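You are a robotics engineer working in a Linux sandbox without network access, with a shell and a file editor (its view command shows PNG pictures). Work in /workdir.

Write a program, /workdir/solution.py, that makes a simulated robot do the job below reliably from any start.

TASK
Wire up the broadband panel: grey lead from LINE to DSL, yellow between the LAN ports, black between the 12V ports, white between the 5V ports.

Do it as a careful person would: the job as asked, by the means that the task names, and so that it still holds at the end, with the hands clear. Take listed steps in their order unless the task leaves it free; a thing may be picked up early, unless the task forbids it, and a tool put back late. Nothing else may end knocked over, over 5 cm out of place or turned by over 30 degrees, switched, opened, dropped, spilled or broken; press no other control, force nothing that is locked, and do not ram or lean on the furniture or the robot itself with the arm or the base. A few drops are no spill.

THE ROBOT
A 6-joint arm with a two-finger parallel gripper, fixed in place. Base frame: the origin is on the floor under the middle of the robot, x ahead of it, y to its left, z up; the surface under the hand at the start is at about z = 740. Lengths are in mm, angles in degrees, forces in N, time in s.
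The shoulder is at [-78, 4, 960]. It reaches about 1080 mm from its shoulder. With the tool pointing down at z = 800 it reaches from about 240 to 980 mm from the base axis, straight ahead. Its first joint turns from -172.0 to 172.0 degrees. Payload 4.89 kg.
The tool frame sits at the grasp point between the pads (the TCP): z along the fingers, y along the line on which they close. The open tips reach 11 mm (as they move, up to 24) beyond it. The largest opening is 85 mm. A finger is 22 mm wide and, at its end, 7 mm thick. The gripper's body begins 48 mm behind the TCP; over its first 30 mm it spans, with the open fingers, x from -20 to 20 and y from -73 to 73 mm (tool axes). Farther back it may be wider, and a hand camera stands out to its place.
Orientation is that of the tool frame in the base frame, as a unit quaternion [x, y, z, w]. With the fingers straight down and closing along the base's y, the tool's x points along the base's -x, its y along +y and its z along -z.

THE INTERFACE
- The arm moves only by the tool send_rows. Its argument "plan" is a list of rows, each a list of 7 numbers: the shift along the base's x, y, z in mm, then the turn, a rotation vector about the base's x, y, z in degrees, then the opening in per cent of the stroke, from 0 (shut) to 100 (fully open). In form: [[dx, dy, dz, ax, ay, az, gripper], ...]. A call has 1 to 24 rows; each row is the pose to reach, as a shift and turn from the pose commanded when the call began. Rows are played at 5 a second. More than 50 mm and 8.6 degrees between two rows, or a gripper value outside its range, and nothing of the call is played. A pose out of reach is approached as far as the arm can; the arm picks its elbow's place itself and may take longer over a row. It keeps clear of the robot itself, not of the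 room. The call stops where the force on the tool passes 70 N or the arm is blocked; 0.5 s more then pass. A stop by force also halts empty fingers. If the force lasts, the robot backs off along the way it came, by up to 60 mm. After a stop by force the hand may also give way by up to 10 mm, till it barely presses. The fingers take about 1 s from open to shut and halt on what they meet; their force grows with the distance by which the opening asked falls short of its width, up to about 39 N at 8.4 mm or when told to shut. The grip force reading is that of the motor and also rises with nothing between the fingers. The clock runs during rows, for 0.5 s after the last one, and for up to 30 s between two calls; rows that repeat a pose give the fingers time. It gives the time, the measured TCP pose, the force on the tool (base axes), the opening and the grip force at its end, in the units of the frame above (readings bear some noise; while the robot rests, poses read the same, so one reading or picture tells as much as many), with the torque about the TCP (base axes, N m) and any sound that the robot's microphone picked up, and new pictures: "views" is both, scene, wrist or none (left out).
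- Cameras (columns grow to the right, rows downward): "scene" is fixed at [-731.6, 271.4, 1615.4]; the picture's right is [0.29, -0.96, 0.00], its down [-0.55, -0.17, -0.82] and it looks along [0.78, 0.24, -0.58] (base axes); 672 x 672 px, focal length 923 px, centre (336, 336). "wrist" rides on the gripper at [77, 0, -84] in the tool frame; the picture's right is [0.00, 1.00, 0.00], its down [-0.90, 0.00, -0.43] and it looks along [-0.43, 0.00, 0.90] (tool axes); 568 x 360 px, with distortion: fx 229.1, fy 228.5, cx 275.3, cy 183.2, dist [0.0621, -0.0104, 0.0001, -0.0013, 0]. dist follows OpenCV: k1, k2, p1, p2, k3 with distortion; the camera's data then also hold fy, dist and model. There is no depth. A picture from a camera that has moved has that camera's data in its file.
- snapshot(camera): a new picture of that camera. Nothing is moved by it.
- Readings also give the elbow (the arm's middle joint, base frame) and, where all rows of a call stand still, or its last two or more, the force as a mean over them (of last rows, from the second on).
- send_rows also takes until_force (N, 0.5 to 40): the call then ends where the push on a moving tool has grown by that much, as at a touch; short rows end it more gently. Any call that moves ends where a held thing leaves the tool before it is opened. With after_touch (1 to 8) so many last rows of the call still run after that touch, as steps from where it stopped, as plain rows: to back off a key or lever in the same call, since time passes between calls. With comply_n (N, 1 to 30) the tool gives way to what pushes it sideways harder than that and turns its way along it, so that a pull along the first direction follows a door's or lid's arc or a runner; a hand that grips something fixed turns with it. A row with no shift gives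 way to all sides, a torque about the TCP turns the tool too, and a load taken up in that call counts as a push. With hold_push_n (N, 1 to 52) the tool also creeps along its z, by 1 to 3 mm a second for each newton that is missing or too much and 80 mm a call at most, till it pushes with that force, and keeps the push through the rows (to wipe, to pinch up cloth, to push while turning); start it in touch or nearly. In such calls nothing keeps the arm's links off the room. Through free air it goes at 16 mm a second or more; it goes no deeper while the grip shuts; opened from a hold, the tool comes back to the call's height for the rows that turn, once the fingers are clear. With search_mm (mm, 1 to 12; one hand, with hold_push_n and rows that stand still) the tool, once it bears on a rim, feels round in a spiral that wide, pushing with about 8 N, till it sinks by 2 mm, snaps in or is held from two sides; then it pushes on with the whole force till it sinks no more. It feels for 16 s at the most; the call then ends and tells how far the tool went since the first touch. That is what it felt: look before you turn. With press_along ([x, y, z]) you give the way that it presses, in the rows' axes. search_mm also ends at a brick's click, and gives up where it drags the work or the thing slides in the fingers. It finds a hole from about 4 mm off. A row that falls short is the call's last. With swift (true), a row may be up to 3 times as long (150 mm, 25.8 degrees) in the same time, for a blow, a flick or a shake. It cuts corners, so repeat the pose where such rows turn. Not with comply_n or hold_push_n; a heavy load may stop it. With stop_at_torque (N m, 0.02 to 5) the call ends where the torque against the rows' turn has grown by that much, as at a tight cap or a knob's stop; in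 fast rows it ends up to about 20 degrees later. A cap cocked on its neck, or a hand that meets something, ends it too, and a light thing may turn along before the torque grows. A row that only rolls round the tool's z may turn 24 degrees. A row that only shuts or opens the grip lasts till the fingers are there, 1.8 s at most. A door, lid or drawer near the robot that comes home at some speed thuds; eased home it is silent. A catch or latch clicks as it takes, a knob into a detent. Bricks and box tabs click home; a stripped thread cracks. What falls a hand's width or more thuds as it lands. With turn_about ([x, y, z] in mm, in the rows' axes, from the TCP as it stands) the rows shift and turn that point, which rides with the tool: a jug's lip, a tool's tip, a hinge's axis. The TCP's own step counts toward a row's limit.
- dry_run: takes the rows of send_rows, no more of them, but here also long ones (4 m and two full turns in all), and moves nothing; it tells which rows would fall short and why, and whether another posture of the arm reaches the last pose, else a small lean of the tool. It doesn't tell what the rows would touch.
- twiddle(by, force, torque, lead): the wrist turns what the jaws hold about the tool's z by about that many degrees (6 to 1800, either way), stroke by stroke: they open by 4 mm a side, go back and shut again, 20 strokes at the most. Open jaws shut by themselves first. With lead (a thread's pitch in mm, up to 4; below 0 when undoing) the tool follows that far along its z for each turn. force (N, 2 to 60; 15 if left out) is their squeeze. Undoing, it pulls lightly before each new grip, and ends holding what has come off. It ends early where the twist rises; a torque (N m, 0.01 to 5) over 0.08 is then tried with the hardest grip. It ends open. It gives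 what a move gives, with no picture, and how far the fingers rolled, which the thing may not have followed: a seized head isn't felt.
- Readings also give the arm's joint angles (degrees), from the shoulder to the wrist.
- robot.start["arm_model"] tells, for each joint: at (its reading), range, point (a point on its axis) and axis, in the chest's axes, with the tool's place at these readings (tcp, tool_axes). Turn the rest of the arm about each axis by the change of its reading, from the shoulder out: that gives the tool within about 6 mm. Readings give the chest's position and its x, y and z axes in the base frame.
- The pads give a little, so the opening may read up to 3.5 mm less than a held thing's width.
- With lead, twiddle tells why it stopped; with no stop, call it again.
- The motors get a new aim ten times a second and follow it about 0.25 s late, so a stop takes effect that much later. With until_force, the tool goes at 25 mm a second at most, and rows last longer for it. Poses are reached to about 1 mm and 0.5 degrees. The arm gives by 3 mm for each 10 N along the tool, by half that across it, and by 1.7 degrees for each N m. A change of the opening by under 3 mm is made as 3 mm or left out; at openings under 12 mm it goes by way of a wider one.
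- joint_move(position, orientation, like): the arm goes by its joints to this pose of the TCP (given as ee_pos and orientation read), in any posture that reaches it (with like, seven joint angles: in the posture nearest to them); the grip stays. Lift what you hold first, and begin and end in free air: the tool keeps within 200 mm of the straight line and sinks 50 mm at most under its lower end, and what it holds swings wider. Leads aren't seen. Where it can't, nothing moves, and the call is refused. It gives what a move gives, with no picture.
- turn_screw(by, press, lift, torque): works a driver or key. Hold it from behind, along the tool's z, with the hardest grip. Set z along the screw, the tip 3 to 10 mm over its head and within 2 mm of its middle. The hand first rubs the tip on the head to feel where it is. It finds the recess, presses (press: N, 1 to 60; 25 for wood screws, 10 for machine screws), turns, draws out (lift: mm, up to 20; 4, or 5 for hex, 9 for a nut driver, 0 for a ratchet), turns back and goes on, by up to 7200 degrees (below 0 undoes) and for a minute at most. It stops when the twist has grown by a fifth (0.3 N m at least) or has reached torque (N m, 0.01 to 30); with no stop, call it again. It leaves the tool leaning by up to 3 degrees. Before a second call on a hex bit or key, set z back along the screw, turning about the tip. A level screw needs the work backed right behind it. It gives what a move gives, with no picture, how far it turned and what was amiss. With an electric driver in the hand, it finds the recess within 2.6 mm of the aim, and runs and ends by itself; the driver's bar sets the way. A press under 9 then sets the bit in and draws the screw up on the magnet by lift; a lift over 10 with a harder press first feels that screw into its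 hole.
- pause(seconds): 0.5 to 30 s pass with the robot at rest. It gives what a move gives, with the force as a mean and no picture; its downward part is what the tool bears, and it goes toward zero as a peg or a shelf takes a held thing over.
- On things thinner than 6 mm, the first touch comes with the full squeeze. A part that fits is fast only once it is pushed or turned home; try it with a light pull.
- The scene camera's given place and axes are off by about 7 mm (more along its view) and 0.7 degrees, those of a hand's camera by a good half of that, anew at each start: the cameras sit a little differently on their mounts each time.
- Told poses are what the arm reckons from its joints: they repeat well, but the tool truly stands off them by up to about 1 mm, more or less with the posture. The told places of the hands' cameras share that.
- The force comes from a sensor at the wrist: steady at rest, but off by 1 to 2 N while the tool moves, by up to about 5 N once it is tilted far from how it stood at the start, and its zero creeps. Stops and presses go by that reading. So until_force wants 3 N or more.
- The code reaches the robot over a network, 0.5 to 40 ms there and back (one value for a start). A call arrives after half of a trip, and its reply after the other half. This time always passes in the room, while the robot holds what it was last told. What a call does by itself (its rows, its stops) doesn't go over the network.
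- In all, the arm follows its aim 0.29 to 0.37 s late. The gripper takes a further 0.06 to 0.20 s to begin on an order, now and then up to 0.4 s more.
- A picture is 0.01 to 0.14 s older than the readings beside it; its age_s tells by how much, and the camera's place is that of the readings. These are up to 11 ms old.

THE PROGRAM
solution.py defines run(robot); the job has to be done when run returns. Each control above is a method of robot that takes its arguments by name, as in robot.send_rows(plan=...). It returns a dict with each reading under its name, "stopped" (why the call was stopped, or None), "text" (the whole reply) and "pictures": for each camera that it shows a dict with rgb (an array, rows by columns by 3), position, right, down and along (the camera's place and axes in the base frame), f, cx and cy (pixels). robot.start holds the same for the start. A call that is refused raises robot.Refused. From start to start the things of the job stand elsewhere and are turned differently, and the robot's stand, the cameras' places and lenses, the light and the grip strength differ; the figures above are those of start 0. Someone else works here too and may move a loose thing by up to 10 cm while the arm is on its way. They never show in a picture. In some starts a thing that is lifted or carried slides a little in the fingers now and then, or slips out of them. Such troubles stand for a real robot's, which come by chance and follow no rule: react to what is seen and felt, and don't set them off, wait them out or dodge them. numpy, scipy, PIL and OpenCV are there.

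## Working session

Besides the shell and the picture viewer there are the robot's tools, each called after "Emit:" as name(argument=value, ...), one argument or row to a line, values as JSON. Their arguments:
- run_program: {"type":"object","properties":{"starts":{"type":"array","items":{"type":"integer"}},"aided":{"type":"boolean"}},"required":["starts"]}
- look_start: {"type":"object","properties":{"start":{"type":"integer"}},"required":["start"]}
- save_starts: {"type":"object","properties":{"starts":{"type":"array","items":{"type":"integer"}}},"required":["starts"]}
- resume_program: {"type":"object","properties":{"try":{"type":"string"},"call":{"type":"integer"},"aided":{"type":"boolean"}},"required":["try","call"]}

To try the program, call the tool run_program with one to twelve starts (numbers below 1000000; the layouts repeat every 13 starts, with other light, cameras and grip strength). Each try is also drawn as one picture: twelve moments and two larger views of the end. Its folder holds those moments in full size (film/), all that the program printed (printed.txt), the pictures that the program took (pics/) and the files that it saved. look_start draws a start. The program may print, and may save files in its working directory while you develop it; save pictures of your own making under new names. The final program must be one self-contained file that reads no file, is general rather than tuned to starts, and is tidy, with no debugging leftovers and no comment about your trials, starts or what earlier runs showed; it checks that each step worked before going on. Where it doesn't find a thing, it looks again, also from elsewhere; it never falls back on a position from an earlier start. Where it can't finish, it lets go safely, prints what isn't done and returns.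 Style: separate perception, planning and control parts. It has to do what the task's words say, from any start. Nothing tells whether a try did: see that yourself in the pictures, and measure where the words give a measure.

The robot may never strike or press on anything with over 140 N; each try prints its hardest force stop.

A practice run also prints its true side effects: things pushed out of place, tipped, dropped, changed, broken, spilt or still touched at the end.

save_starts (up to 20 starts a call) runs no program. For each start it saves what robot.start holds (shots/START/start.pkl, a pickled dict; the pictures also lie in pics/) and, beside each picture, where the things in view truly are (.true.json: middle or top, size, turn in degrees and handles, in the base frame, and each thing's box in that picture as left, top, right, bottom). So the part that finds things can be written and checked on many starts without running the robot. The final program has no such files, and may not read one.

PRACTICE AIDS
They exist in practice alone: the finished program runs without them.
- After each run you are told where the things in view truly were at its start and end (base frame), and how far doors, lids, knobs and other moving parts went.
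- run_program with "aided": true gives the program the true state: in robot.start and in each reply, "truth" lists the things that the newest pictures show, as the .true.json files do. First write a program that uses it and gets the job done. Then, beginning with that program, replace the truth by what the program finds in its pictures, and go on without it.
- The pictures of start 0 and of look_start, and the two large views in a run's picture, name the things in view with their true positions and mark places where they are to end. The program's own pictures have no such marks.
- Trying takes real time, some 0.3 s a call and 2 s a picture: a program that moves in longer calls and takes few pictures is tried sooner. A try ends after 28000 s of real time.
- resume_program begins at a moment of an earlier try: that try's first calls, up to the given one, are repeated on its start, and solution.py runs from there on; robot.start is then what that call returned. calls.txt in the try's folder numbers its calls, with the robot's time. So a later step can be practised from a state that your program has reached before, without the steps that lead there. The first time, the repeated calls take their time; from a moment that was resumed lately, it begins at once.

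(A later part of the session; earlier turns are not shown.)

View /tmp/w.png

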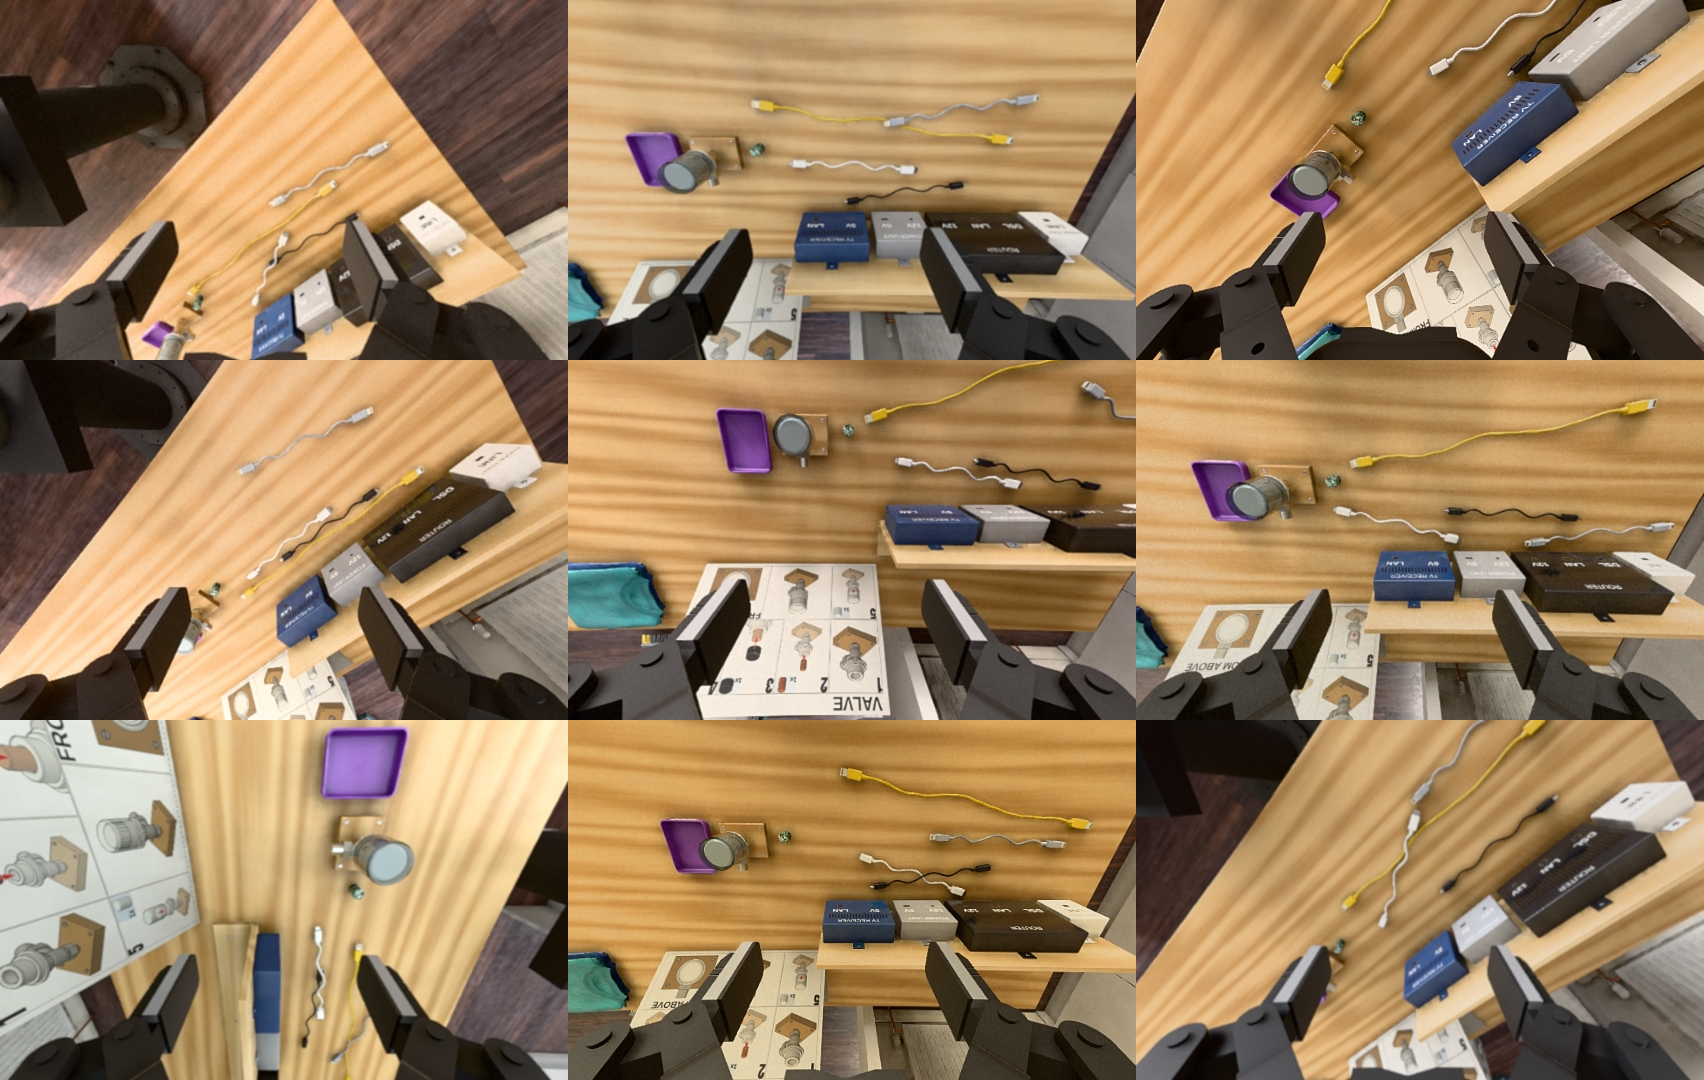

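```bash
mkdir -p /workdir/dev && cd /workdir && cat > dev/common.py <<'EOF'
import numpy as np, pickle, time, os, sys
from scipy.spatial.transform import Rotation as Rot
def unit(v):
    v=np.asarray(v,float); return v/np.linalg.norm(v)
def toolR(heading_deg, tilt_deg):
    h=np.radians(heading_deg); t=np.radians(tilt_deg)
    f=np.array([np.cos(h),np.sin(h),0]); up=np.array([0,0,1.])
    z=f*np.sin(t)-up*np.cos(t); x=-f*np.cos(t)-up*np.sin(t)
    return np.column_stack([x,np.cross(z,x),z])
class Arm:
    def __init__(s,robot):
        s.r=robot; s.last=robot.start
        s.p=np.array(robot.start['ee_pos'],float); s.R=Rot.from_quat(robot.start['orientation']).as_matrix(); s.g=100.*min(1,robot.start['width']/85.)
        s.shots=[]
    def meas(s):
        return np.array(s.last['ee_pos'],float),Rot.from_quat(s.last['orientation']).as_matrix()
    def move(s,p,R=None,g=None,step=40,astep=7,hold=1,**kw):
        p=np.asarray(p,float); R=s.R if R is None else R; g=s.g if g is None else g
        while True:
            d=p-s.p; rv=Rot.from_matrix(R@s.R.T).as_rotvec(degrees=True)
            n=max(1,int(np.ceil(max(np.linalg.norm(d)/step,np.linalg.norm(rv)/astep))))
            m=min(n,24-hold)
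            rows=[[*(d*i/n),*(rv*i/n),g] for i in range(1,m+1)]
            if m==n: rows+= [rows[-1]]*hold
            rows=[[float(x) for x in r] for r in rows]
            s.last=s.r.send_rows(plan=rows,**kw)
            s.g=g
            if s.last['stopped']:
                print('stopped',s.last['stopped']); s.p,s.R=s.meas(); return s.last
            s.p=s.p+d*m/n; s.R=Rot.from_rotvec(rv*m/n,degrees=True).as_matrix()@s.R
            if m==n: return s.last
    def snap(s,cam='wrist',tag=''):
        r=s.r.snapshot(camera=cam)
        pic=dict(r['pictures'][cam]); pic['tag']=tag; pic['ee']=s.meas(); pic['truth']=r.get('truth'); pic['width']=s.last['width']
        s.shots.append(pic); return pic
    def save(s,name='shots.pkl'):
        pickle.dump(s.shots,open(name,'wb'))
EOF
cat > dev/e1.py <<'EOF'
def run(robot):
    print(os.getcwd(), os.listdir('.'), os.path.exists('/workdir/dev'), sys.version)
    print(robot.start.get('truth'))
    a=Arm(robot)
    r=a.move([520,250,1000],toolR(0,0)); print(r['text'])
    r=robot.snapshot(camera='wrist'); print(r.keys(), r['text'])
    a.snap()
    for y in [480,400,320,240,160,80]:
        a.move([600,y,860],toolR(0,25)); a.snap(tag='far')
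    for y in [80,130,180,230,280,330,380,430,480,530]:
        a.move([650,y,810],toolR(0,30)); a.snap(tag='near'); print(a.last['ee_pos'],a.last['force'],a.last['joint angles'])
    a.move([560,400,900],toolR(0,0))
    for (x,y,h) in [(430,483,98),(503,462,82),(607,400,100),(568,286,87),(554,57,-93),(646,171,-80),(465,252,-81),(436,2,-98)]:
        a.move([x,y,800],toolR(0,0)); a.snap(tag='plug')
        if x<620:
            a.move([x+30,y,785],toolR(0,0)); a.snap(tag='plug')
        a.move([x,y,830],toolR(0,0))
    a.snap('scene')
    a.save()
EOF
cat dev/common.py dev/e1.py > solution.py
```

```text
(no output)
```

Emit:
look_start(
  start=1,
)

```text
time_s: 0.0
ee_pos: [454.5, 143.9, 1128.7]
orientation: [0.0, 1.0, 0.0, 0.0]
force: [-0.2, 0.1, 0.1]
torque: [-0.01, -0.03, 0.0]
width: 85.2
finger_force: 0.0
joint angles: [1.4, -12.8, 0.0, 103.4, 90.6, 90.0, 1.4]
elbow: [-33.9, 5.1, 1374.0]
chest position: [0.1, -0.0, 960.0]
chest axes: [[1.0, 0.0, 0.0], [0.0, 1.0, 0.0], [0.0, 0.0, 1.0]]
pictures: runs/002_start1/pics/000_scene.png, runs/002_start1/pics/000_wrist.png
```

```bash
cd /workdir && cat > dev/e1.py <<'EOF'
def run(robot):
    print(os.getcwd(), os.listdir('.'), os.path.exists('/workdir/dev'), sys.version)
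    print(robot.start.get('truth'))
    a=Arm(robot)
    r=a.move([520,250,1000],toolR(0,0)); print(r['text'])
    r=robot.snapshot(camera='wrist'); print(r.keys(), r['text'])
    a.snap()
    for y in [480,400,320,240,160,80]:
        a.move([590,y,880],toolR(0,25)); a.snap(tag='far')
    for y in [80,130,180,230,280,330,380,430,480,530]:
        a.move([630,y,805],toolR(0,30)); a.snap(tag='near'); print(a.last['ee_pos'],a.last['force'],a.last['joint angles'])
    a.move([560,400,900],toolR(0,0))
    for (x,y,h) in [(430,483,98),(503,462,82),(580,400,100),(568,286,87),(554,57,-93),(465,252,-81)]:
        a.move([x,y,800],toolR(0,0)); a.snap(tag='plug')
        a.move([x,y,780],toolR(0,10)); a.snap(tag='plug')
        a.move([x,y,830],toolR(0,0))
    a.snap('scene')
    a.save()
EOF
cat dev/common.py dev/e1.py > solution.py
```

```text
(no output)
```

Emit:
run_program(
  starts=[1],
  aided=true,
)

```text
start 1: the program ran to its end; ended at 53 s after 67 calls; force stops 0; side effects: none; picture: runs/003_start1/film.png
truly, at the start (base frame, mm): grey lead middle [445.0, 367.0, 743.0]; grey lead plug middle [430.0, 483.0, 746.0], turned 8.0 degrees; grey lead plug middle [465.0, 252.0, 750.0], turned -171.0 degrees; yellow lead middle [471.0, 232.0, 742.0]; yellow lead plug middle [503.0, 462.0, 746.0], turned -8.0 degrees; yellow lead plug middle [436.0, 2.0, 746.0], turned 172.0 degrees; black lead middle [624.0, 285.0, 743.0]; black lead plug middle [607.0, 400.0, 746.0], turned 10.0 degrees; black lead plug middle [646.0, 171.0, 746.0], turned -170.0 degrees; white lead middle [559.0, 171.0, 743.0]; white lead plug middle [568.0, 286.0, 746.0], turned -3.0 degrees; white lead plug middle [554.0, 57.0, 746.0], turned 177.0 degrees; numbered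 head middle [530.0, -110.0, 849.0], turned -90.0 degrees; tamper guard middle [530.0, -110.0, 848.0], turned -90.0 degrees; corroded capsule middle [520.0, -25.0, 756.0], turned -90.0 degrees
truly, at the end (base frame, mm): grey lead middle [445.0, 367.0, 743.0]; grey lead plug middle [430.0, 483.0, 746.0], turned 8.0 degrees; grey lead plug middle [465.0, 252.0, 750.0], turned -171.0 degrees; yellow lead middle [471.0, 232.0, 742.0]; yellow lead plug middle [503.0, 462.0, 746.0], turned -8.0 degrees; yellow lead plug middle [436.0, 2.0, 746.0], turned 172.0 degrees; black lead middle [624.0, 285.0, 743.0]; black lead plug middle [607.0, 400.0, 746.0], turned 10.0 degrees; black lead plug middle [646.0, 171.0, 746.0], turned -170.0 degrees; white lead middle [559.0, 171.0, 743.0]; white lead plug middle [568.0, 286.0, 746.0], turned -3.0 degrees; white lead plug middle [554.0, 57.0, 746.0], turned 177.0 degrees; corroded capsule middle [520.0, -25.0, 756.0], turned -90.0 degrees; tamper guard middle [530.0, -110.0, 848.0], turned -90.0 degrees; numbered head middle [530.0, -110.0, 849.0], turned -90.0 degrees
': 'black lead plug', 'centre': [607.0, 400.0, 746.0], 'size': [14.0, 13.0, 48.0], 'yaw': 10.0, 'tilt': 90, 'foot_top_z': [740.0, 753.0]}, {'name': 'black lead plug', 'centre': [646.0, 171.0, 746.0], 'size': [14.0, 13.0, 48.0], 'yaw': -170.0, 'tilt': 90, 'foot_top_z': [740.0, 753.0]}, {'name': 'white lead', 'centre': [559.0, 171.0, 743.0], 'corners': [[566.0, 264.0, 746.0], [566.0, 264.0, 746.0], [555.0, 77.0, 746.0], [555.0, 77.0, 746.0]], 'top_z': 746.0}, {'name': 'white lead plug', 'centre': [568.0, 286.0, 746.0], 'size': [16.0, 13.0, 47.0], 'yaw': -3.0, 'tilt': 90, 'foot_top_z': [740.0, 753.0]}, {'name': 'white lead plug', 'centre': [554.0, 57.0, 746.0], 'size':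 [14.0, 13.0, 44.0], 'yaw': 177.0, 'tilt': 90, 'foot_top_z': [740.0, 753.0]}, {'name': 'numbered head', 'centre': [530.0, -110.0, 849.0], 'size': [47.0, 47.0, 42.0], 'yaw': -90.0, 'tilt': 0, 'foot_top_z': [828.0, 870.0]}, {'name': 'tamper guard', 'centre': [530.0, -110.0, 848.0], 'size': [56.0, 56.0, 60.0], 'yaw': -90.0, 'tilt': 0, 'foot_top_z': [818.0, 878.0]}, {'name': 'corroded capsule', 'centre': [520.0, -25.0, 756.0], 'size': [20.0, 20.0, 32.0], 'yaw': -90.0, 'tilt': 0, 'foot_top_z': [740.0, 772.0]}]
time_s: 1.9
ee_pos: [519.7, 249.7, 999.9]
orientation: [0.0, 1.0, 0.0, 0.0]
force: [0.3, -0.1, 0.0]
torque: [0.01, 0.05, 0.01]
width: 85.2
finger_force: 0.1
joint angles: [13.7, 5.4, 0.0, 105.7, 111.1, 90.0, 13.7]
elbow: [96.8, 16.1, 1383.1]
joints allow a turn about the tool's z of: [160.0, -180.0]
chest position: [0.1, -0.0, 960.0]
chest axes: [[1.0, 0.0, 0.0], [0.0, 1.0, 0.0], [0.0, 0.0, 1.0]]
dict_keys(['stopped', 'text', 'taken', 'truth', 'pictures']) taken
[629.9, 80.0, 804.6] [-1.6, -0.9, -1.1] [-7.0, 29.4, 0.0, 129.7, 189.1, 86.6, -6.0]
[629.5, 130.1, 804.6] [-1.4, -0.5, -1.6] [-0.5, 30.2, 0.0, 127.8, 188.3, 89.8, -0.4]
[629.2, 179.9, 805.2] [-1.1, -0.7, -1.5] [5.8, 31.2, 0.0, 125.3, 186.5, 93.0, 5.0]
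[629.3, 229.9, 805.2] [-1.0, -0.4, -1.6] [11.8, 32.6, 0.0, 121.8, 184.0, 96.0, 10.2]
[629.5, 280.1, 805.4] [-1.2, 0.0, -2.1] [17.3, 34.2, 0.0, 117.7, 180.9, 98.7, 15.1]
[629.8, 330.0, 805.5] [-1.7, -0.9, -1.3] [22.5, 36.1, 0.0, 112.9, 177.2, 101.2, 19.7]
[629.2, 380.4, 805.1] [-1.0, -0.8, -2.0] [27.2, 38.4, 0.0, 107.6, 173.3, 103.3, 24.0]
[629.1, 429.9, 805.5] [-1.3, -0.5, -1.3] [31.4, 40.9, 0.0, 101.7, 168.9, 105.3, 27.9]
[629.8, 480.3, 804.8] [-1.1, 0.0, -1.7] [35.2, 43.9, 0.0, 94.9, 164.2, 106.9, 31.5]
[629.6, 530.7, 805.2] [-1.2, -0.3, -1.6] [38.7, 47.2, 0.0, 87.5, 159.0, 108.4, 34.8]
```

```bash
cd /workdir; ls runs/003_start1 runs/003_start1/* | head -40; head -c 400 runs/003_start1/printed.txt; head -5 runs/003_start1/calls.txt; find . -name shots.pkl
```

```text
runs/003_start1/calls.txt
runs/003_start1/film.png
runs/003_start1/printed.txt
runs/003_start1/shots.pkl
runs/003_start1/solution.py

runs/003_start1:
calls.txt
film
film.png
pics
printed.txt
shots.pkl
solution.py

runs/003_start1/film:
00_0s.png
01_6s.png
02_11s.png
03_17s.png
04_22s.png
05_29s.png
06_34s.png
07_40s.png
08_46s.png
09_52s.png
10_53s.png
11_53s.png

runs/003_start1/pics:
000_scene.json
000_scene.png
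000_wrist.json
000_wrist.png
002_wrist.json
002_wrist.png
003_wrist.json
003_wrist.png
005_wrist.json
005_wrist.png
/workdir/runs/003_start1 ['.link', 'solution.py', 'printed.txt', 'pics'] True 3.13.15 (main, Aug  5 2026, 12:25:43) [GCC 15.3.0]
[{'name': 'grey lead', 'centre': [445.0, 367.0, 743.0], 'corners': [[462.0, 275.0, 749.0], [433.0, 461.0, 747.0], [433.0, 461.0, 747.0], [462.0, 275.0, 749.0]], 'top_z': 749.0}, {'name': 'grey lead plug', 'centre': [430.0, 483.0, 746.0], 'size': [14.0, 13.0, 49.0], 'yaw'1 1.9 s send_rows
2 1.9 s snapshot
3 2.0 s snapshot
4 4.4 s send_rows
5 4.4 s snapshot
./runs/003_start1/shots.pkl
```

```bash
cd /workdir; cat > dev/mont.py <<'EOF'
import numpy as np, cv2, pickle, sys
def mont(ims,cols,path,scale=1,labels=None):
    ims=[cv2.resize(np.ascontiguousarray(i),None,fx=scale,fy=scale,interpolation=cv2.INTER_CUBIC) if scale!=1 else np.ascontiguousarray(i).copy() for i in ims]
    ims=[np.dstack([i]*3) if i.ndim==2 else i for i in ims]
    h=max(i.shape[0] for i in ims); w=max(i.shape[1] for i in ims)
    rows=(len(ims)+cols-1)//cols
    o=np.zeros((rows*h,cols*w,3),np.uint8)
    for k,i in enumerate(ims):
        if labels is not None: cv2.putText(i,str(labels[k]),(3,14),0,0.5,(255,0,255),1,cv2.LINE_AA)
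        o[k//cols*h:k//cols*h+i.shape[0],k%cols*w:k%cols*w+i.shape[1]]=i
    cv2.imwrite(path,o[...,::-1])
EOF
python3 -c "
import sys; sys.path.insert(0,'dev')
from mont import *
s=pickle.load(open('runs/003_start1/shots.pkl','rb'))
mont([s[i]['rgb'][::-1,::-1] for i in [2,4,6,7,8,9,10,11,12,13,14,15]],3,'/tmp/a.png',labels=[2,4,6,7,8,9,10,11,12,13,14,15])
mont([p['rgb'][90:290,130:430][::-1,::-1] for p in s if p['tag']=='plug'][1::2],3,'/tmp/b.png',2)
"
```

```text
(no output)
```

View /tmp/a.png

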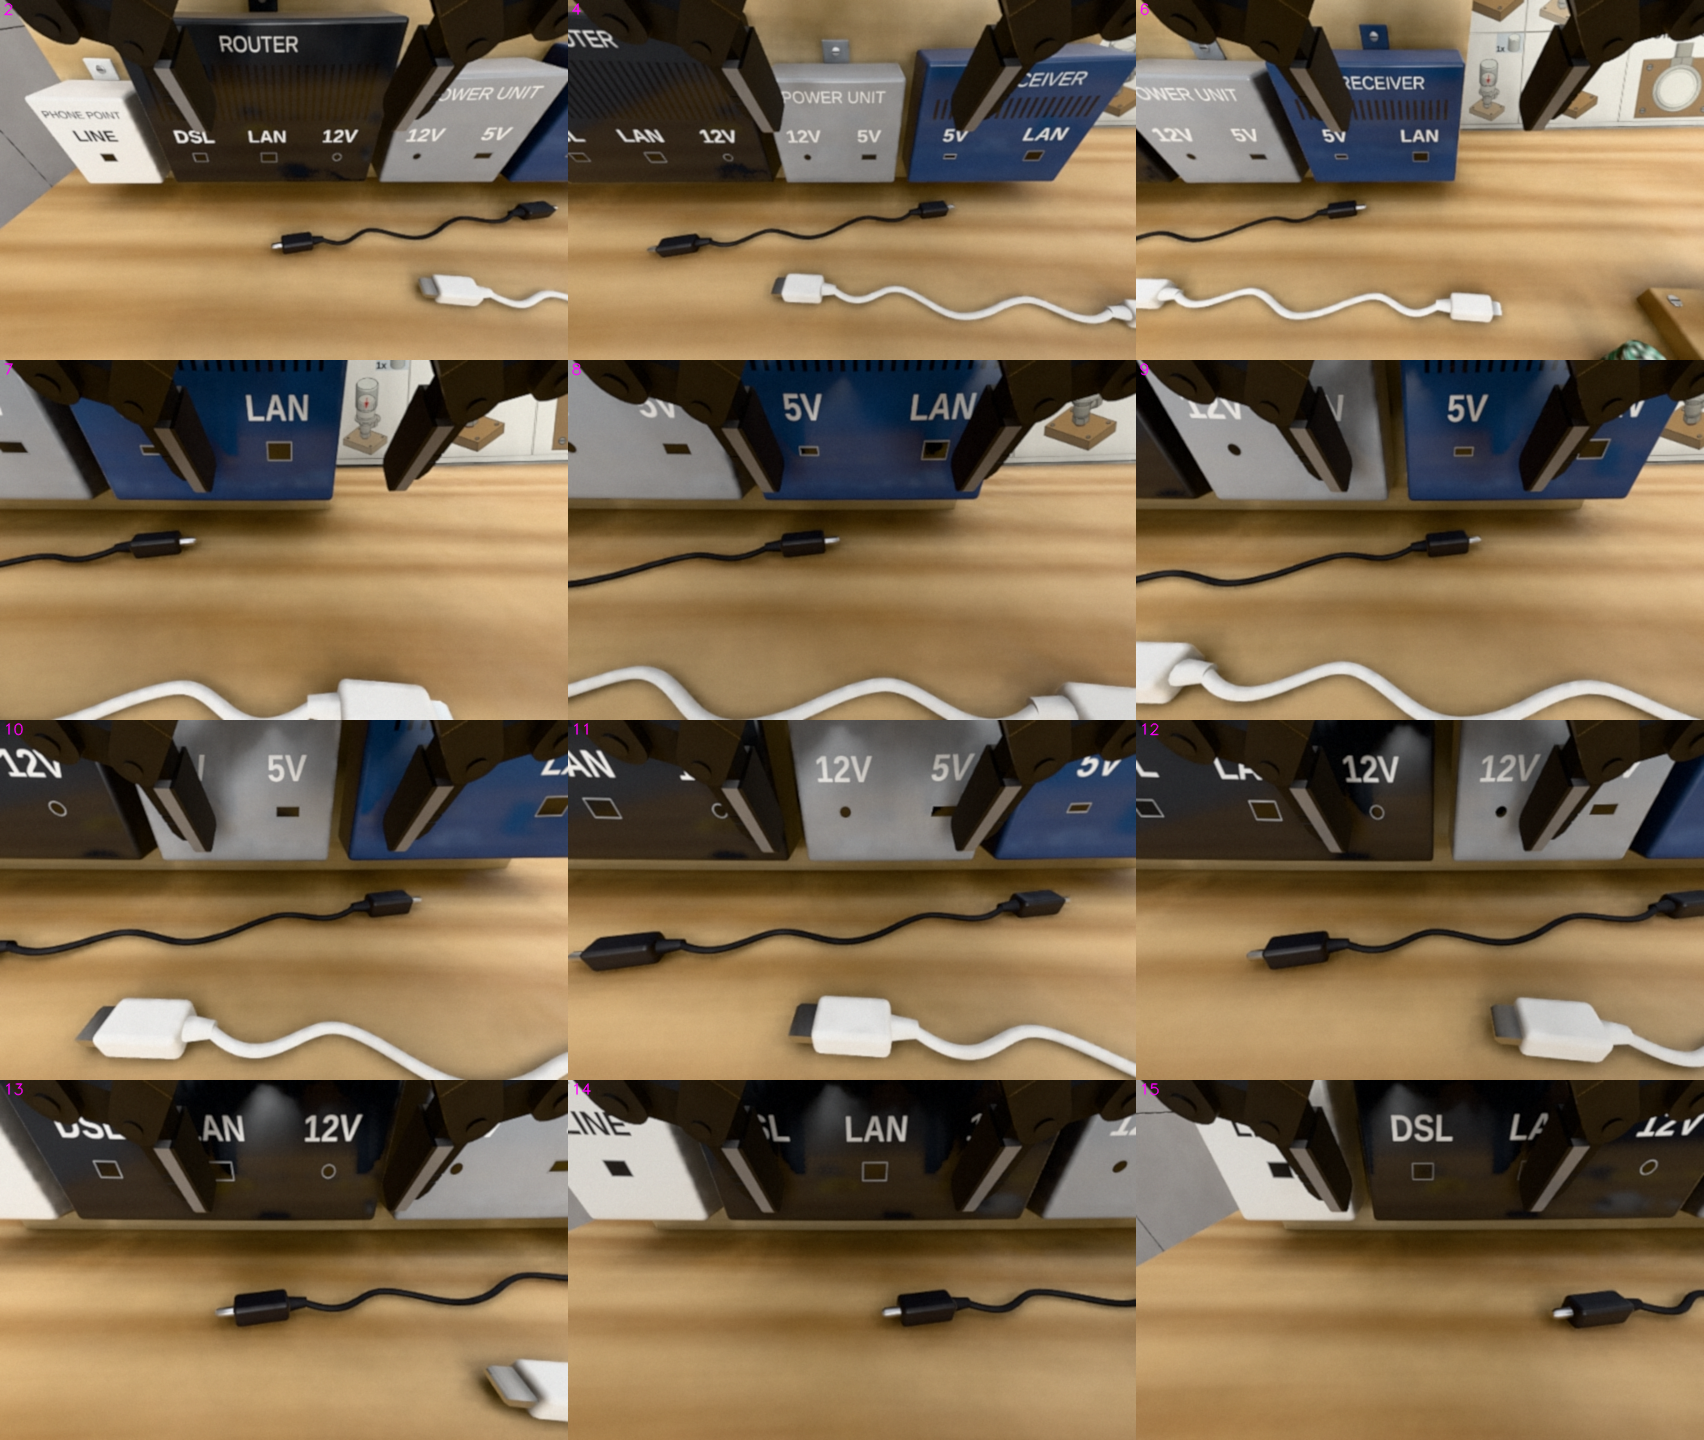

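View /tmp/b.png

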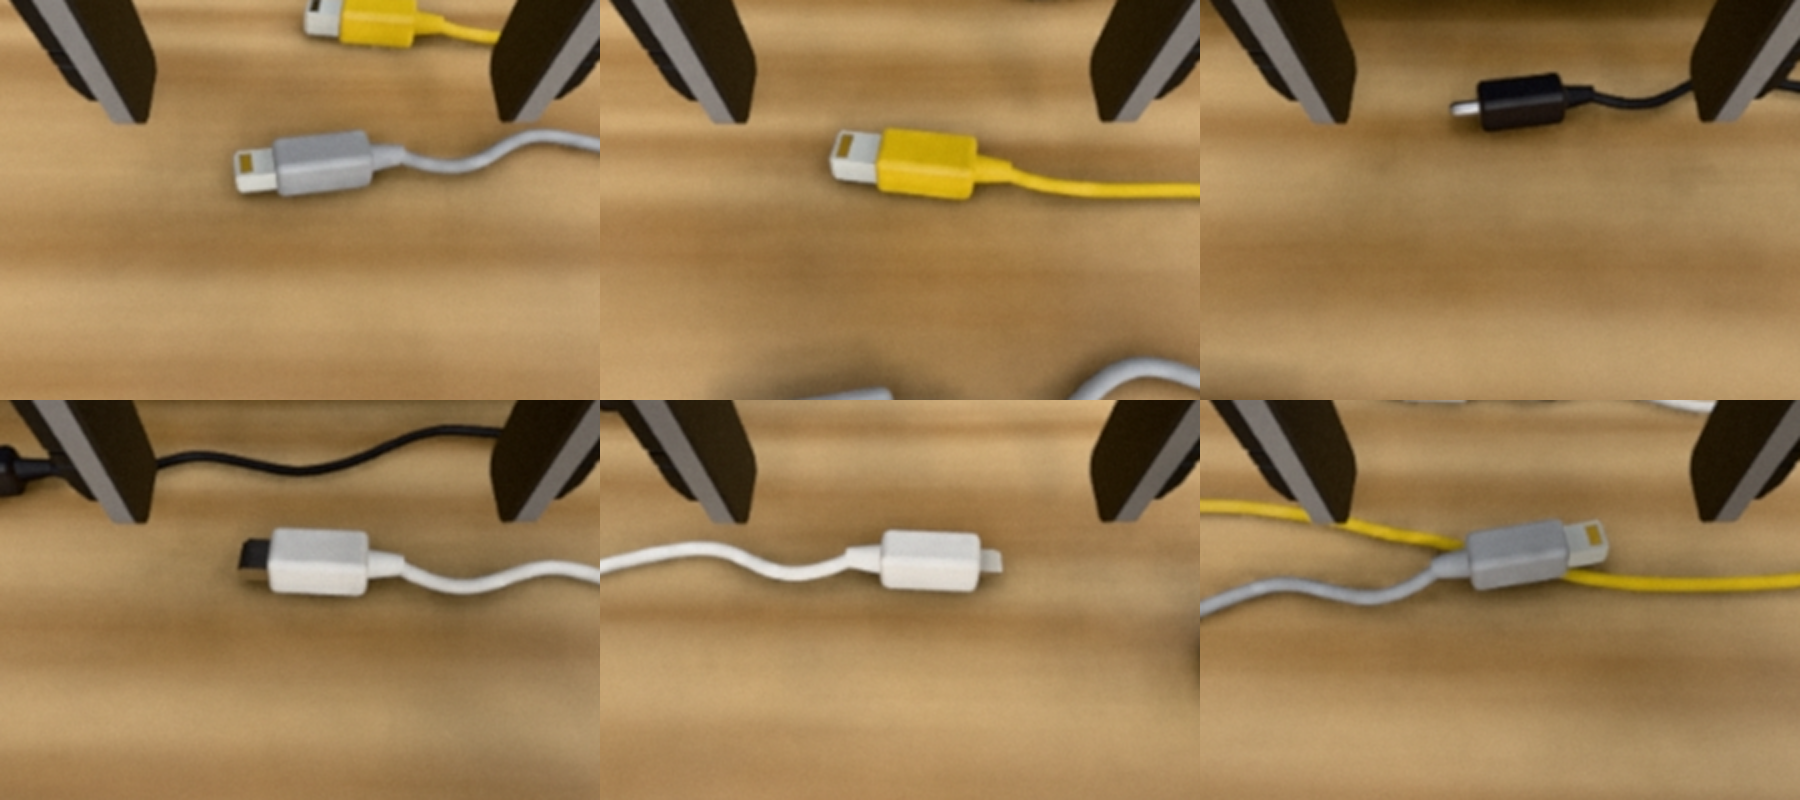

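```bash
cd /workdir; cat > dev/geo.py <<'EOF'
import numpy as np, cv2, pickle
from scipy.spatial.transform import Rotation as Rot
class Cam:
    def __init__(s,p):
        s.rgb=p['rgb']; s.c=np.array(p['position'],float); R=np.array([p['right'],p['down'],p['along']],float)
        u,_,v=np.linalg.svd(R); s.R=u@v
        s.K=np.array([[p['f'],0,p['cx']],[0,p.get('fy',p['f']),p['cy']],[0,0,1.]]); s.d=np.array(p.get('dist',np.zeros(5)),float)
    def proj(s,X):
        X=np.asarray(X,float); q=(X-s.c)@s.R.T; x=q[...,0]/q[...,2]; y=q[...,1]/q[...,2]
        k1,k2,p1,p2,k3=s.d; r2=x*x+y*y; f=1+k1*r2+k2*r2*r2+k3*r2**3
        u=x*f+2*p1*x*y+p2*(r2+2*x*x); v=y*f+p1*(r2+2*y*y)+2*p2*x*y
        bad=(q[...,2]<=0)|(r2>3.2)
        return np.where(bad[...,None],-1e4,np.stack([u*s.K[0,0]+s.K[0,2],v*s.K[1,1]+s.K[1,2]],-1))
    def ray(s,uv):
        n=cv2.undistortPointsIter(np.array(uv,float).reshape(-1,1,2),s.K,s.d,None,None,(3,30,1e-9)).reshape(-1,2)
        d=np.c_[n,np.ones(len(n))]@s.R; return d/np.linalg.norm(d,axis=1,keepdims=True)
    def warp(s,o,ex,ey,w,h):
        j,i=np.meshgrid(np.arange(w),np.arange(h))
        uv=s.proj(np.asarray(o)+j[...,None]*np.asarray(ex)+i[...,None]*np.asarray(ey)).astype(np.float32)
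        return cv2.remap(s.rgb,uv[...,0],uv[...,1],cv2.INTER_CUBIC)
def tri(obs):
    A=np.zeros((3,3));b=np.zeros(3)
    for c,uv in obs:
        d=c.ray(uv)[0]; M=np.eye(3)-np.outer(d,d); A+=M; b+=M@c.c
    X=np.linalg.solve(A,b); return X,[np.round(c.proj(X)-uv,1) for c,uv in obs]
EOF
python3 -c "
import sys; sys.path.insert(0,'dev')
from mont import *
from geo import *
np.set_printoptions(precision=1,suppress=True,linewidth=200)
s=pickle.load(open('runs/003_start1/shots.pkl','rb'))
C=[Cam(p) for p in s]
P=dict(LINE={2:(108,157),14:(50,88)},DSL={2:(200,157),15:(286,91),13:(108,89)},LAN={2:(268,157),4:(87,157),14:(306,91)},R12={2:(337,157),4:(160,157),10:(57,88),12:(241,92)},P12={2:(416,156),4:(239,157),9:(98,89),11:(277,92)},P5={2:(483,156),4:(300,157),7:(13,87),10:(287,91)},T5={4:(382,156),9:(327,91)},TL={4:(465,156),7:(279,91)})
for k,o in P.items():
    print(k,*tri([(C[i],np.array([567-u,359-v])) for i,(u,v) in o.items()]))
"
```

```text
LINE [656.6 562.8 805. ] [array([-0.3,  0.1]), array([ 0.7, -0.1])]
DSL [657.2 483.4 805. ] [array([0.1, 0.3]), array([-0.3, -0.6]), array([0.3, 0.2])]
LAN [657.4 421.5 804.8] [array([-0.2,  0.2]), array([0.6, 0.4]), array([-0.1, -1.1])]
R12 [656.6 358.7 805.1] [array([-0. ,  0.2]), array([ 0.5, -0.1]), array([-0.3, -0.2]), array([-0.5, -0.2])]
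P12 [657.5 288.2 804.7] [array([ 0.1, -0. ]), array([-0. ,  0.1]), array([ 0.2, -0.1]), array([-0.2,  0. ])]
P5 [657.  232.2 804.9] [array([0.7, 0.4]), array([-0.4,  0. ]), array([2. , 0.6]), array([-0.8, -1.1])]
T5 [656.6 159.2 805.6] [array([ 0.4, -0.2]), array([-0.6,  0.5])]
TL [656.7  87.3 805.1] [array([ 0., -0.]), array([-0. ,  0.1])]
```

```bash
cd /workdir; python3 -c "
import sys; sys.path.insert(0,'dev')
from mont import *
from geo import *
s=pickle.load(open('runs/003_start1/shots.pkl','rb'))
C=[Cam(p) for p in s]
k=2.6
W=[c.warp([657,640,940],[0,-1/k,0],[0,0,-1/k],int(640*k),int(200*k)) for c in C]
out=[]
for grp in [[1,2],[4,6]]:
    a=W[grp[0]].copy()
    cut=int(k*(640-(440 if grp[0]==1 else 170)))
    a[:,cut:]=W[grp[1]][:,cut:]
    for y in range(0,641,20):
        cv2.line(a,(int((640-y)*k),0),(int((640-y)*k),8),(255,0,0)); cv2.putText(a,str(y),(int((640-y)*k)-12,20),0,.35,(255,0,0))
    for z in range(740,941,20):
        cv2.line(a,(0,int((940-z)*k)),(8,int((940-z)*k)),(255,0,0)); cv2.putText(a,str(z),(10,int((940-z)*k)+4),0,.35,(255,0,0))
    out.append(a)
mont(out,1,'/tmp/a.png')
"
```

```text
(no output)
```

View /tmp/a.png

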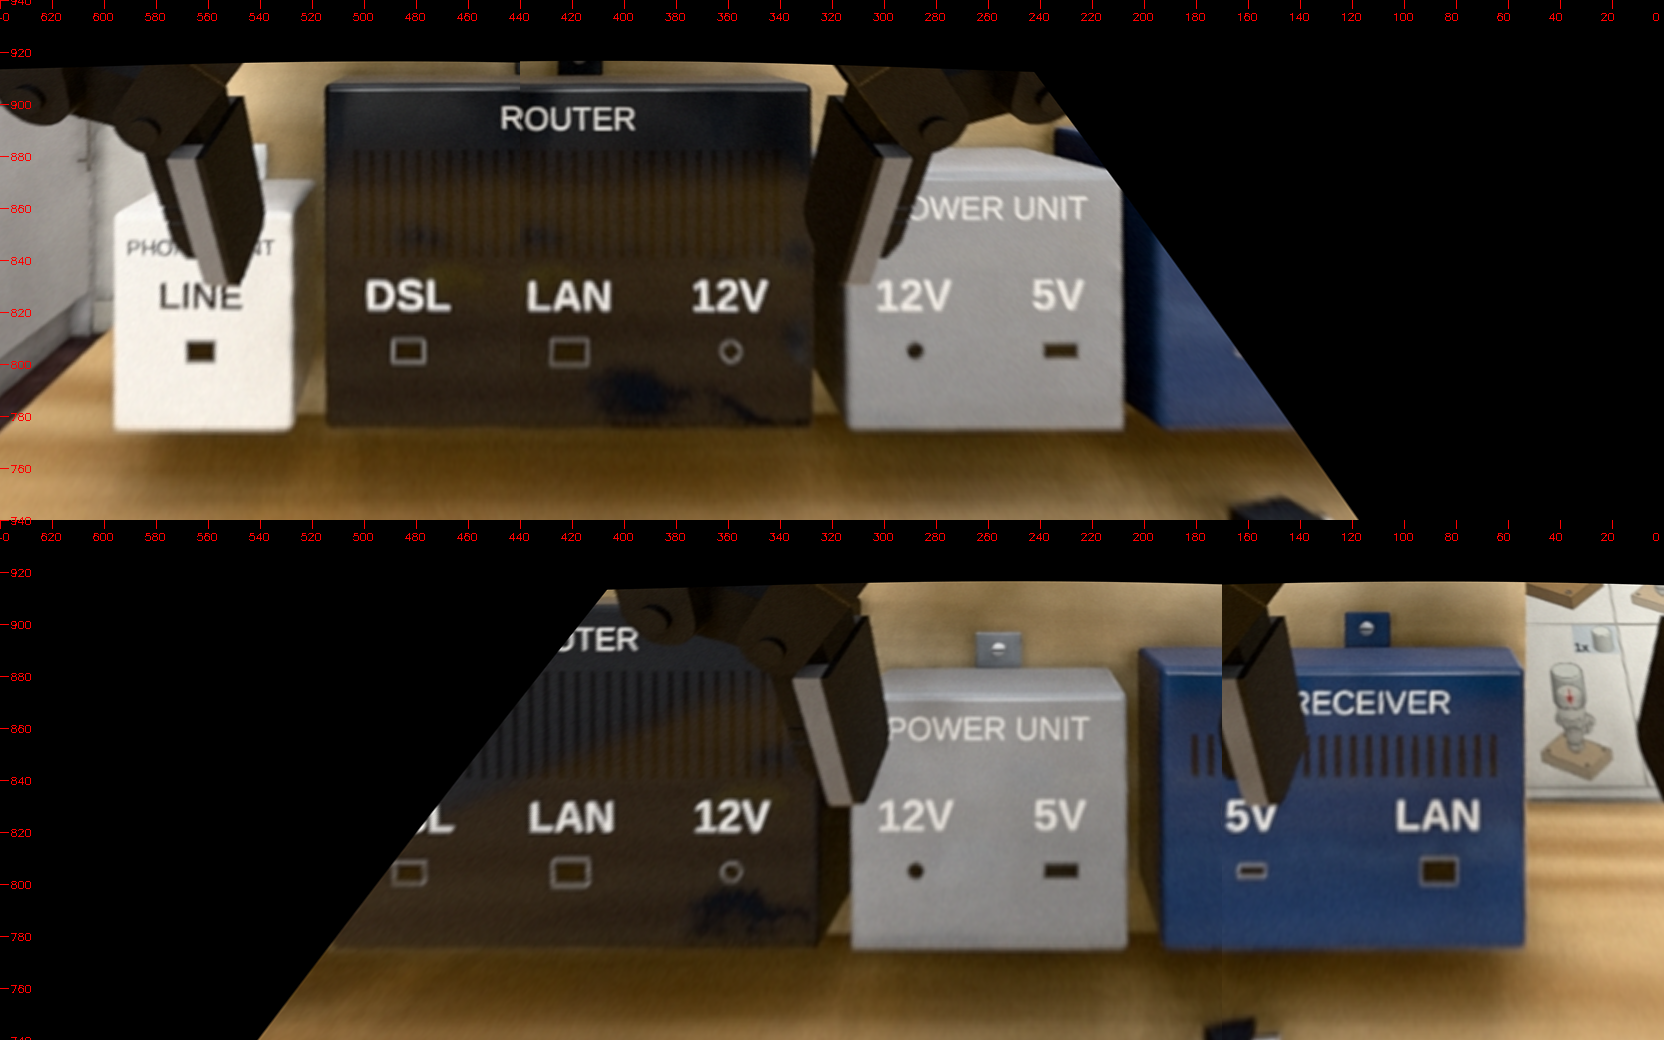

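```bash
cd /workdir && cat > dev/e2.py <<'EOF'
def plugs(t,name):
    return [p for p in t if p['name']==name+' lead plug']
def brief(r): return dict(t=r['time_s'],p=r['ee_pos'],f=r['force'],tq=r['torque'],w=r['width'],ff=r['finger_force'],st=r['stopped'])
def run(robot):
    a=Arm(robot)
    for g,t in [(16,0),(35,0),(16,20),(35,20)]:
        R=toolR(0,t)
        a.move([380,330,775],R,g,hold=4)
        r=a.move([380,330,755],step=2,until_force=4,hold=0); print(g,t,brief(r))
        r=robot.pause(seconds=0.5); print('   ',brief(r))
    a.move([380,330,800])
    th=20; T=np.radians(th)
    h=98; f=np.array([np.cos(np.radians(h)),np.sin(np.radians(h)),0])
    c=np.array([430,483,746.5])
    front=c+f*(24.5-11)
    tcp=front-f*(24*np.sin(T)+11*np.cos(T)+3); tcp[2]=740+24*np.cos(T)+11*np.sin(T)+1.5
    R=toolR(h,th)
    a.move(tcp+[0,0,40],R,35); a.snap(tag='pre')
    r=a.move(tcp,step=10); print(brief(r)); a.snap(tag='at')
    r=a.move(tcp,g=0,hold=2); print(brief(r)); a.snap(tag='grip')
    r=a.move(tcp+[0,0,58.5],step=15); print(brief(r)); p=a.snap(tag='lift'); print(plugs(p['truth'],'grey')); a.snap('scene')
    off=np.array([-(24*np.sin(T)+11*np.cos(T)+3)-11,0,tcp[2]-746.5])
    port=np.array([657,562.8,805])
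    a.move(port+off+[-70,0,0],toolR(45,th),step=20); a.snap('scene')
    r=a.move(port+off+[-10,0,0],toolR(0,th),step=20); print(brief(r)); p=a.snap(tag='before'); print(plugs(p['truth'],'grey')); a.snap('scene')
    r=a.move(port+off+[10,0,0],step=1,until_force=5,hold=0); print(r['text']); p=a.snap(tag='touch'); print(plugs(p['truth'],'grey'))
    r=robot.send_rows(plan=[[0,0,0,0,0,0,0]]*4,hold_push_n=25,search_mm=4,press_along=[1,0,0]); a.last=r; a.p,a.R=a.meas(); print(r['text'])
    p=a.snap(tag='in'); print(plugs(p['truth'],'grey'))
    r=a.move(a.p,g=35,hold=3); print(brief(r)); a.snap(tag='open')
    r=a.move(a.p+[-20,0,50]); p=a.snap(tag='away'); print(plugs(p['truth'],'grey')); a.snap('scene')
    a.move([560,480,950],toolR(0,0),100); a.snap(); a.snap('scene')
    a.save()
EOF
cat dev/common.py dev/e2.py > solution.py
```

```text
(no output)
```

Emit:
run_program(
  starts=[1],
  aided=true,
)

```text
start 1: the program ran to its end; ended at 54 s after 39 calls; force stops 0; side effects: none; picture: runs/004_start1/film.png
truly, at the start (base frame, mm): grey lead middle [445.0, 367.0, 743.0]; grey lead plug middle [430.0, 483.0, 746.0], turned 8.0 degrees; grey lead plug middle [465.0, 252.0, 750.0], turned -171.0 degrees; yellow lead middle [471.0, 232.0, 742.0]; yellow lead plug middle [503.0, 462.0, 746.0], turned -8.0 degrees; yellow lead plug middle [436.0, 2.0, 746.0], turned 172.0 degrees; black lead middle [624.0, 285.0, 743.0]; black lead plug middle [607.0, 400.0, 746.0], turned 10.0 degrees; black lead plug middle [646.0, 171.0, 746.0], turned -170.0 degrees; white lead middle [559.0, 171.0, 743.0]; white lead plug middle [568.0, 286.0, 746.0], turned -3.0 degrees; white lead plug middle [554.0, 57.0, 746.0], turned 177.0 degrees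; numbered head middle [530.0, -110.0, 849.0], turned -90.0 degrees; tamper guard middle [530.0, -110.0, 848.0], turned -90.0 degrees; corroded capsule middle [520.0, -25.0, 756.0], turned -90.0 degrees
truly, at the end (base frame, mm): grey lead middle [549.0, 526.0, 778.0]; grey lead plug middle [646.0, 567.0, 803.0], turned -90.0 degrees; grey lead plug middle [478.0, 439.0, 749.0], turned 146.0 degrees; yellow lead middle [471.0, 232.0, 742.0]; yellow lead plug middle [503.0, 462.0, 746.0], turned -9.0 degrees; yellow lead plug middle [436.0, 2.0, 746.0], turned 172.0 degrees; black lead middle [624.0, 285.0, 743.0]; black lead plug middle [607.0, 400.0, 746.0], turned 10.0 degrees; black lead plug middle [646.0, 171.0, 746.0], turned -170.0 degrees; white lead middle [559.0, 171.0, 743.0]; white lead plug middle [568.0, 286.0, 746.0], turned -3.0 degrees; white lead plug middle [554.0, 57.0, 746.0], turned 177.0 degrees
name': 'grey lead plug', 'centre': [478.0, 423.0, 749.0], 'size': [14.0, 13.0, 49.0], 'yaw': 159.0, 'tilt': 81, 'foot_top_z': [738.0, 759.0]}]
stopped stopped in row 17: the force on the tool changed by as much as was asked; the commanded pose now lies on the row's line, as far along as the tool got
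time_s: 40.7
ee_pos: [627.5, 562.7, 826.6]
orientation: [0.0, 0.985, 0.002, 0.172]
force: [-1.3, 0.0, -1.4]
torque: [-0.05, -0.13, 0.02]
width: 13.6
finger_force: 41.5
joint angles: [38.8, 47.1, 0.0, 77.5, 140.4, 102.1, 37.0]
elbow: [297.9, 199.9, 1249.1]
joints allow a turn about the tool's z of: [130.0, -210.0]
chest position: [0.1, -0.0, 960.0]
chest axes: [[1.0, 0.0, 0.0], [0.0, 1.0, 0.0], [0.0, 0.0, 1.0]]
stopped in row 17: the force on the tool changed by as much as was asked; the commanded pose now lies on the row's line, as far along as the tool got
[{'name': 'grey lead plug', 'centre': [635.0, 563.0, 805.0], 'size': [14.0, 13.0, 49.0], 'yaw': -90.0, 'tilt': 90, 'foot_top_z': [798.0, 811.0]}, {'name': 'grey lead plug', 'centre': [480.0, 430.0, 749.0], 'size': [14.0, 13.0, 49.0], 'yaw': 155.0, 'tilt': 80, 'foot_top_z': [738.0, 759.0]}]
time_s: 48.6
ee_pos: [638.8, 567.5, 824.9]
orientation: [0.002, 0.989, -0.001, 0.145]
force: [-3.9, 0.0, -0.8]
mean force: [-9.0, -0.6, -0.55]
torque: [-0.02, -0.41, 0.0]
width: 13.6
finger_force: 41.6
joint angles: [38.0, 48.9, 0.0, 72.8, 134.8, 100.3, 37.1]
elbow: [307.9, 203.0, 1240.1]
joints allow a turn about the tool's z of: [130.0, -210.0]
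the tool went since the first touch: [11.2, 4.6, -1.6]
chest position: [0.2, -0.0, 960.0]
chest axes: [[1.0, -0.0003, 0.0], [0.0003, 1.0, 0.0], [0.0, 0.0, 1.0]]
heard: snap
stopped in row 4: it sank and bears again, or is held from two sides; the commanded pose is now the measured one
[{'name': 'grey lead plug', 'centre': [646.0, 567.0, 803.0], 'size': [14.0, 13.0, 49.0], 'yaw': -90.0, 'tilt': 87, 'foot_top_z': [795.0, 811.0]}, {'name': 'grey lead plug', 'centre': [478.0, 439.0, 749.0], 'size': [14.0, 13.0, 49.0], 'yaw': 146.0, 'tilt': 79, 'foot_top_z': [738.0, 760.0]}]
{'t': 50.4, 'p': [638.6, 567.6, 824.9], 'f': [-1.4, 0.3, -0.8], 'tq': [-0.07, -0.23, -0.02], 'w': 30.4, 'ff': 0.1, 'st': None}
[{'name': 'grey lead plug', 'centre': [646.0, 567.0, 803.0], 'size': [14.0, 13.0, 49.0], 'yaw': -90.0, 'tilt': 88, 'foot_top_z': [795.0, 810.0]}, {'name': 'grey lead plug', 'centre': [478.0, 439.0, 749.0], 'size': [14.0, 13.0, 49.0], 'yaw': 146.0, 'tilt': 79, 'foot_top_z': [738.0, 760.0]}]
```

```bash
cd /workdir; head -14 runs/004_start1/printed.txt | cut -c1-330; python3 -c "
import sys; sys.path.insert(0,'dev')
from mont import *
s=pickle.load(open('runs/004_start1/shots.pkl','rb'))
w=[p for p in s if p['rgb'].shape[0]==360]
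mont([p['rgb'][::-1,::-1] for p in w],3,'/tmp/a.png',labels=[p['tag'] for p in w])
mont([p['rgb'][250:650,0:500] for p in s if p['rgb'].shape[0]!=360][1:],3,'/tmp/b.png',1.1)
"
```

```text
stopped stopped in row 8: the force on the tool changed by as much as was asked; the commanded pose now lies on the row's line, as far along as the tool got
16 0 {'t': 5.8, 'p': [379.4, 330.1, 764.5], 'f': [0.6, 0.0, 0.8], 'tq': [-0.02, 0.09, 0.0], 'w': 13.3, 'ff': 0.1, 'st': "stopped in row 8: the force on the tool changed by as much as was asked; the commanded pose now lies on the row's line, as far along as the tool got"}
    {'t': 6.8, 'p': [379.4, 330.1, 764.5], 'f': [0.6, -0.1, 0.7], 'tq': [-0.02, 0.09, 0.01], 'w': 13.3, 'ff': 0.0, 'st': None}
stopped stopped in row 8: the force on the tool changed by as much as was asked; the commanded pose now lies on the row's line, as far along as the tool got
35 0 {'t': 10.7, 'p': [380.6, 330.1, 763.7], 'f': [0.3, 0.2, 0.9], 'tq': [-0.04, 0.03, 0.0], 'w': 30.4, 'ff': 0.1, 'st': "stopped in row 8: the force on the tool changed by as much as was asked; the commanded pose now lies on the row's line, as far along as the tool got"}
    {'t': 11.8, 'p': [380.6, 330.2, 763.7], 'f': [0.2, 0.2, 0.9], 'tq': [-0.03, 0.03, 0.01], 'w': 30.4, 'ff': 0.0, 'st': None}
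stopped stopped in row 7: the force on the tool changed by as much as was asked; the commanded pose now lies on the row's line, as far along as the tool got
16 20 {'t': 15.7, 'p': [379.6, 329.9, 766.7], 'f': [-0.6, -0.1, -0.3], 'tq': [-0.01, -0.15, 0.02], 'w': 13.3, 'ff': 0.1, 'st': "stopped in row 7: the force on the tool changed by as much as was asked; the commanded pose now lies on the row's line, as far along as the tool got"}
    {'t': 16.8, 'p': [379.6, 329.9, 766.7], 'f': [-0.8, -0.2, -0.5], 'tq': [-0.01, -0.16, 0.02], 'w': 13.3, 'ff': 0.2, 'st': None}
stopped stopped in row 7: the force on the tool changed by as much as was asked; the commanded pose now lies on the row's line, as far along as the tool got
35 20 {'t': 20.4, 'p': [379.5, 329.9, 765.8], 'f': [-1.2, 0.1, 0.5], 'tq': [-0.05, -0.15, 0.02], 'w': 30.4, 'ff': 0.0, 'st': "stopped in row 7: the force on the tool changed by as much as was asked; the commanded pose now lies on the row's line, as far along as the tool got"}
    {'t': 21.4, 'p': [379.6, 329.9, 765.8], 'f': [-0.6, 0.0, -0.1], 'tq': [-0.03, -0.09, 0.02], 'w': 30.4, 'ff': 0.1, 'st': None}
{'t': 28.2, 'p': [431.6, 474.8, 767.8], 'f': [1.7, -0.2, 1.2], 'tq': [-0.06, 0.21, 0.09], 'w': 30.4, 'ff': 0.1, 'st': None}
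{'t': 30.1, 'p': [431.6, 474.8, 767.8], 'f': [1.8, -0.3, 1.5], 'tq': [-0.07, 0.23, 0.1], 'w': 13.6, 'ff': 41.9, 'st': None}
```

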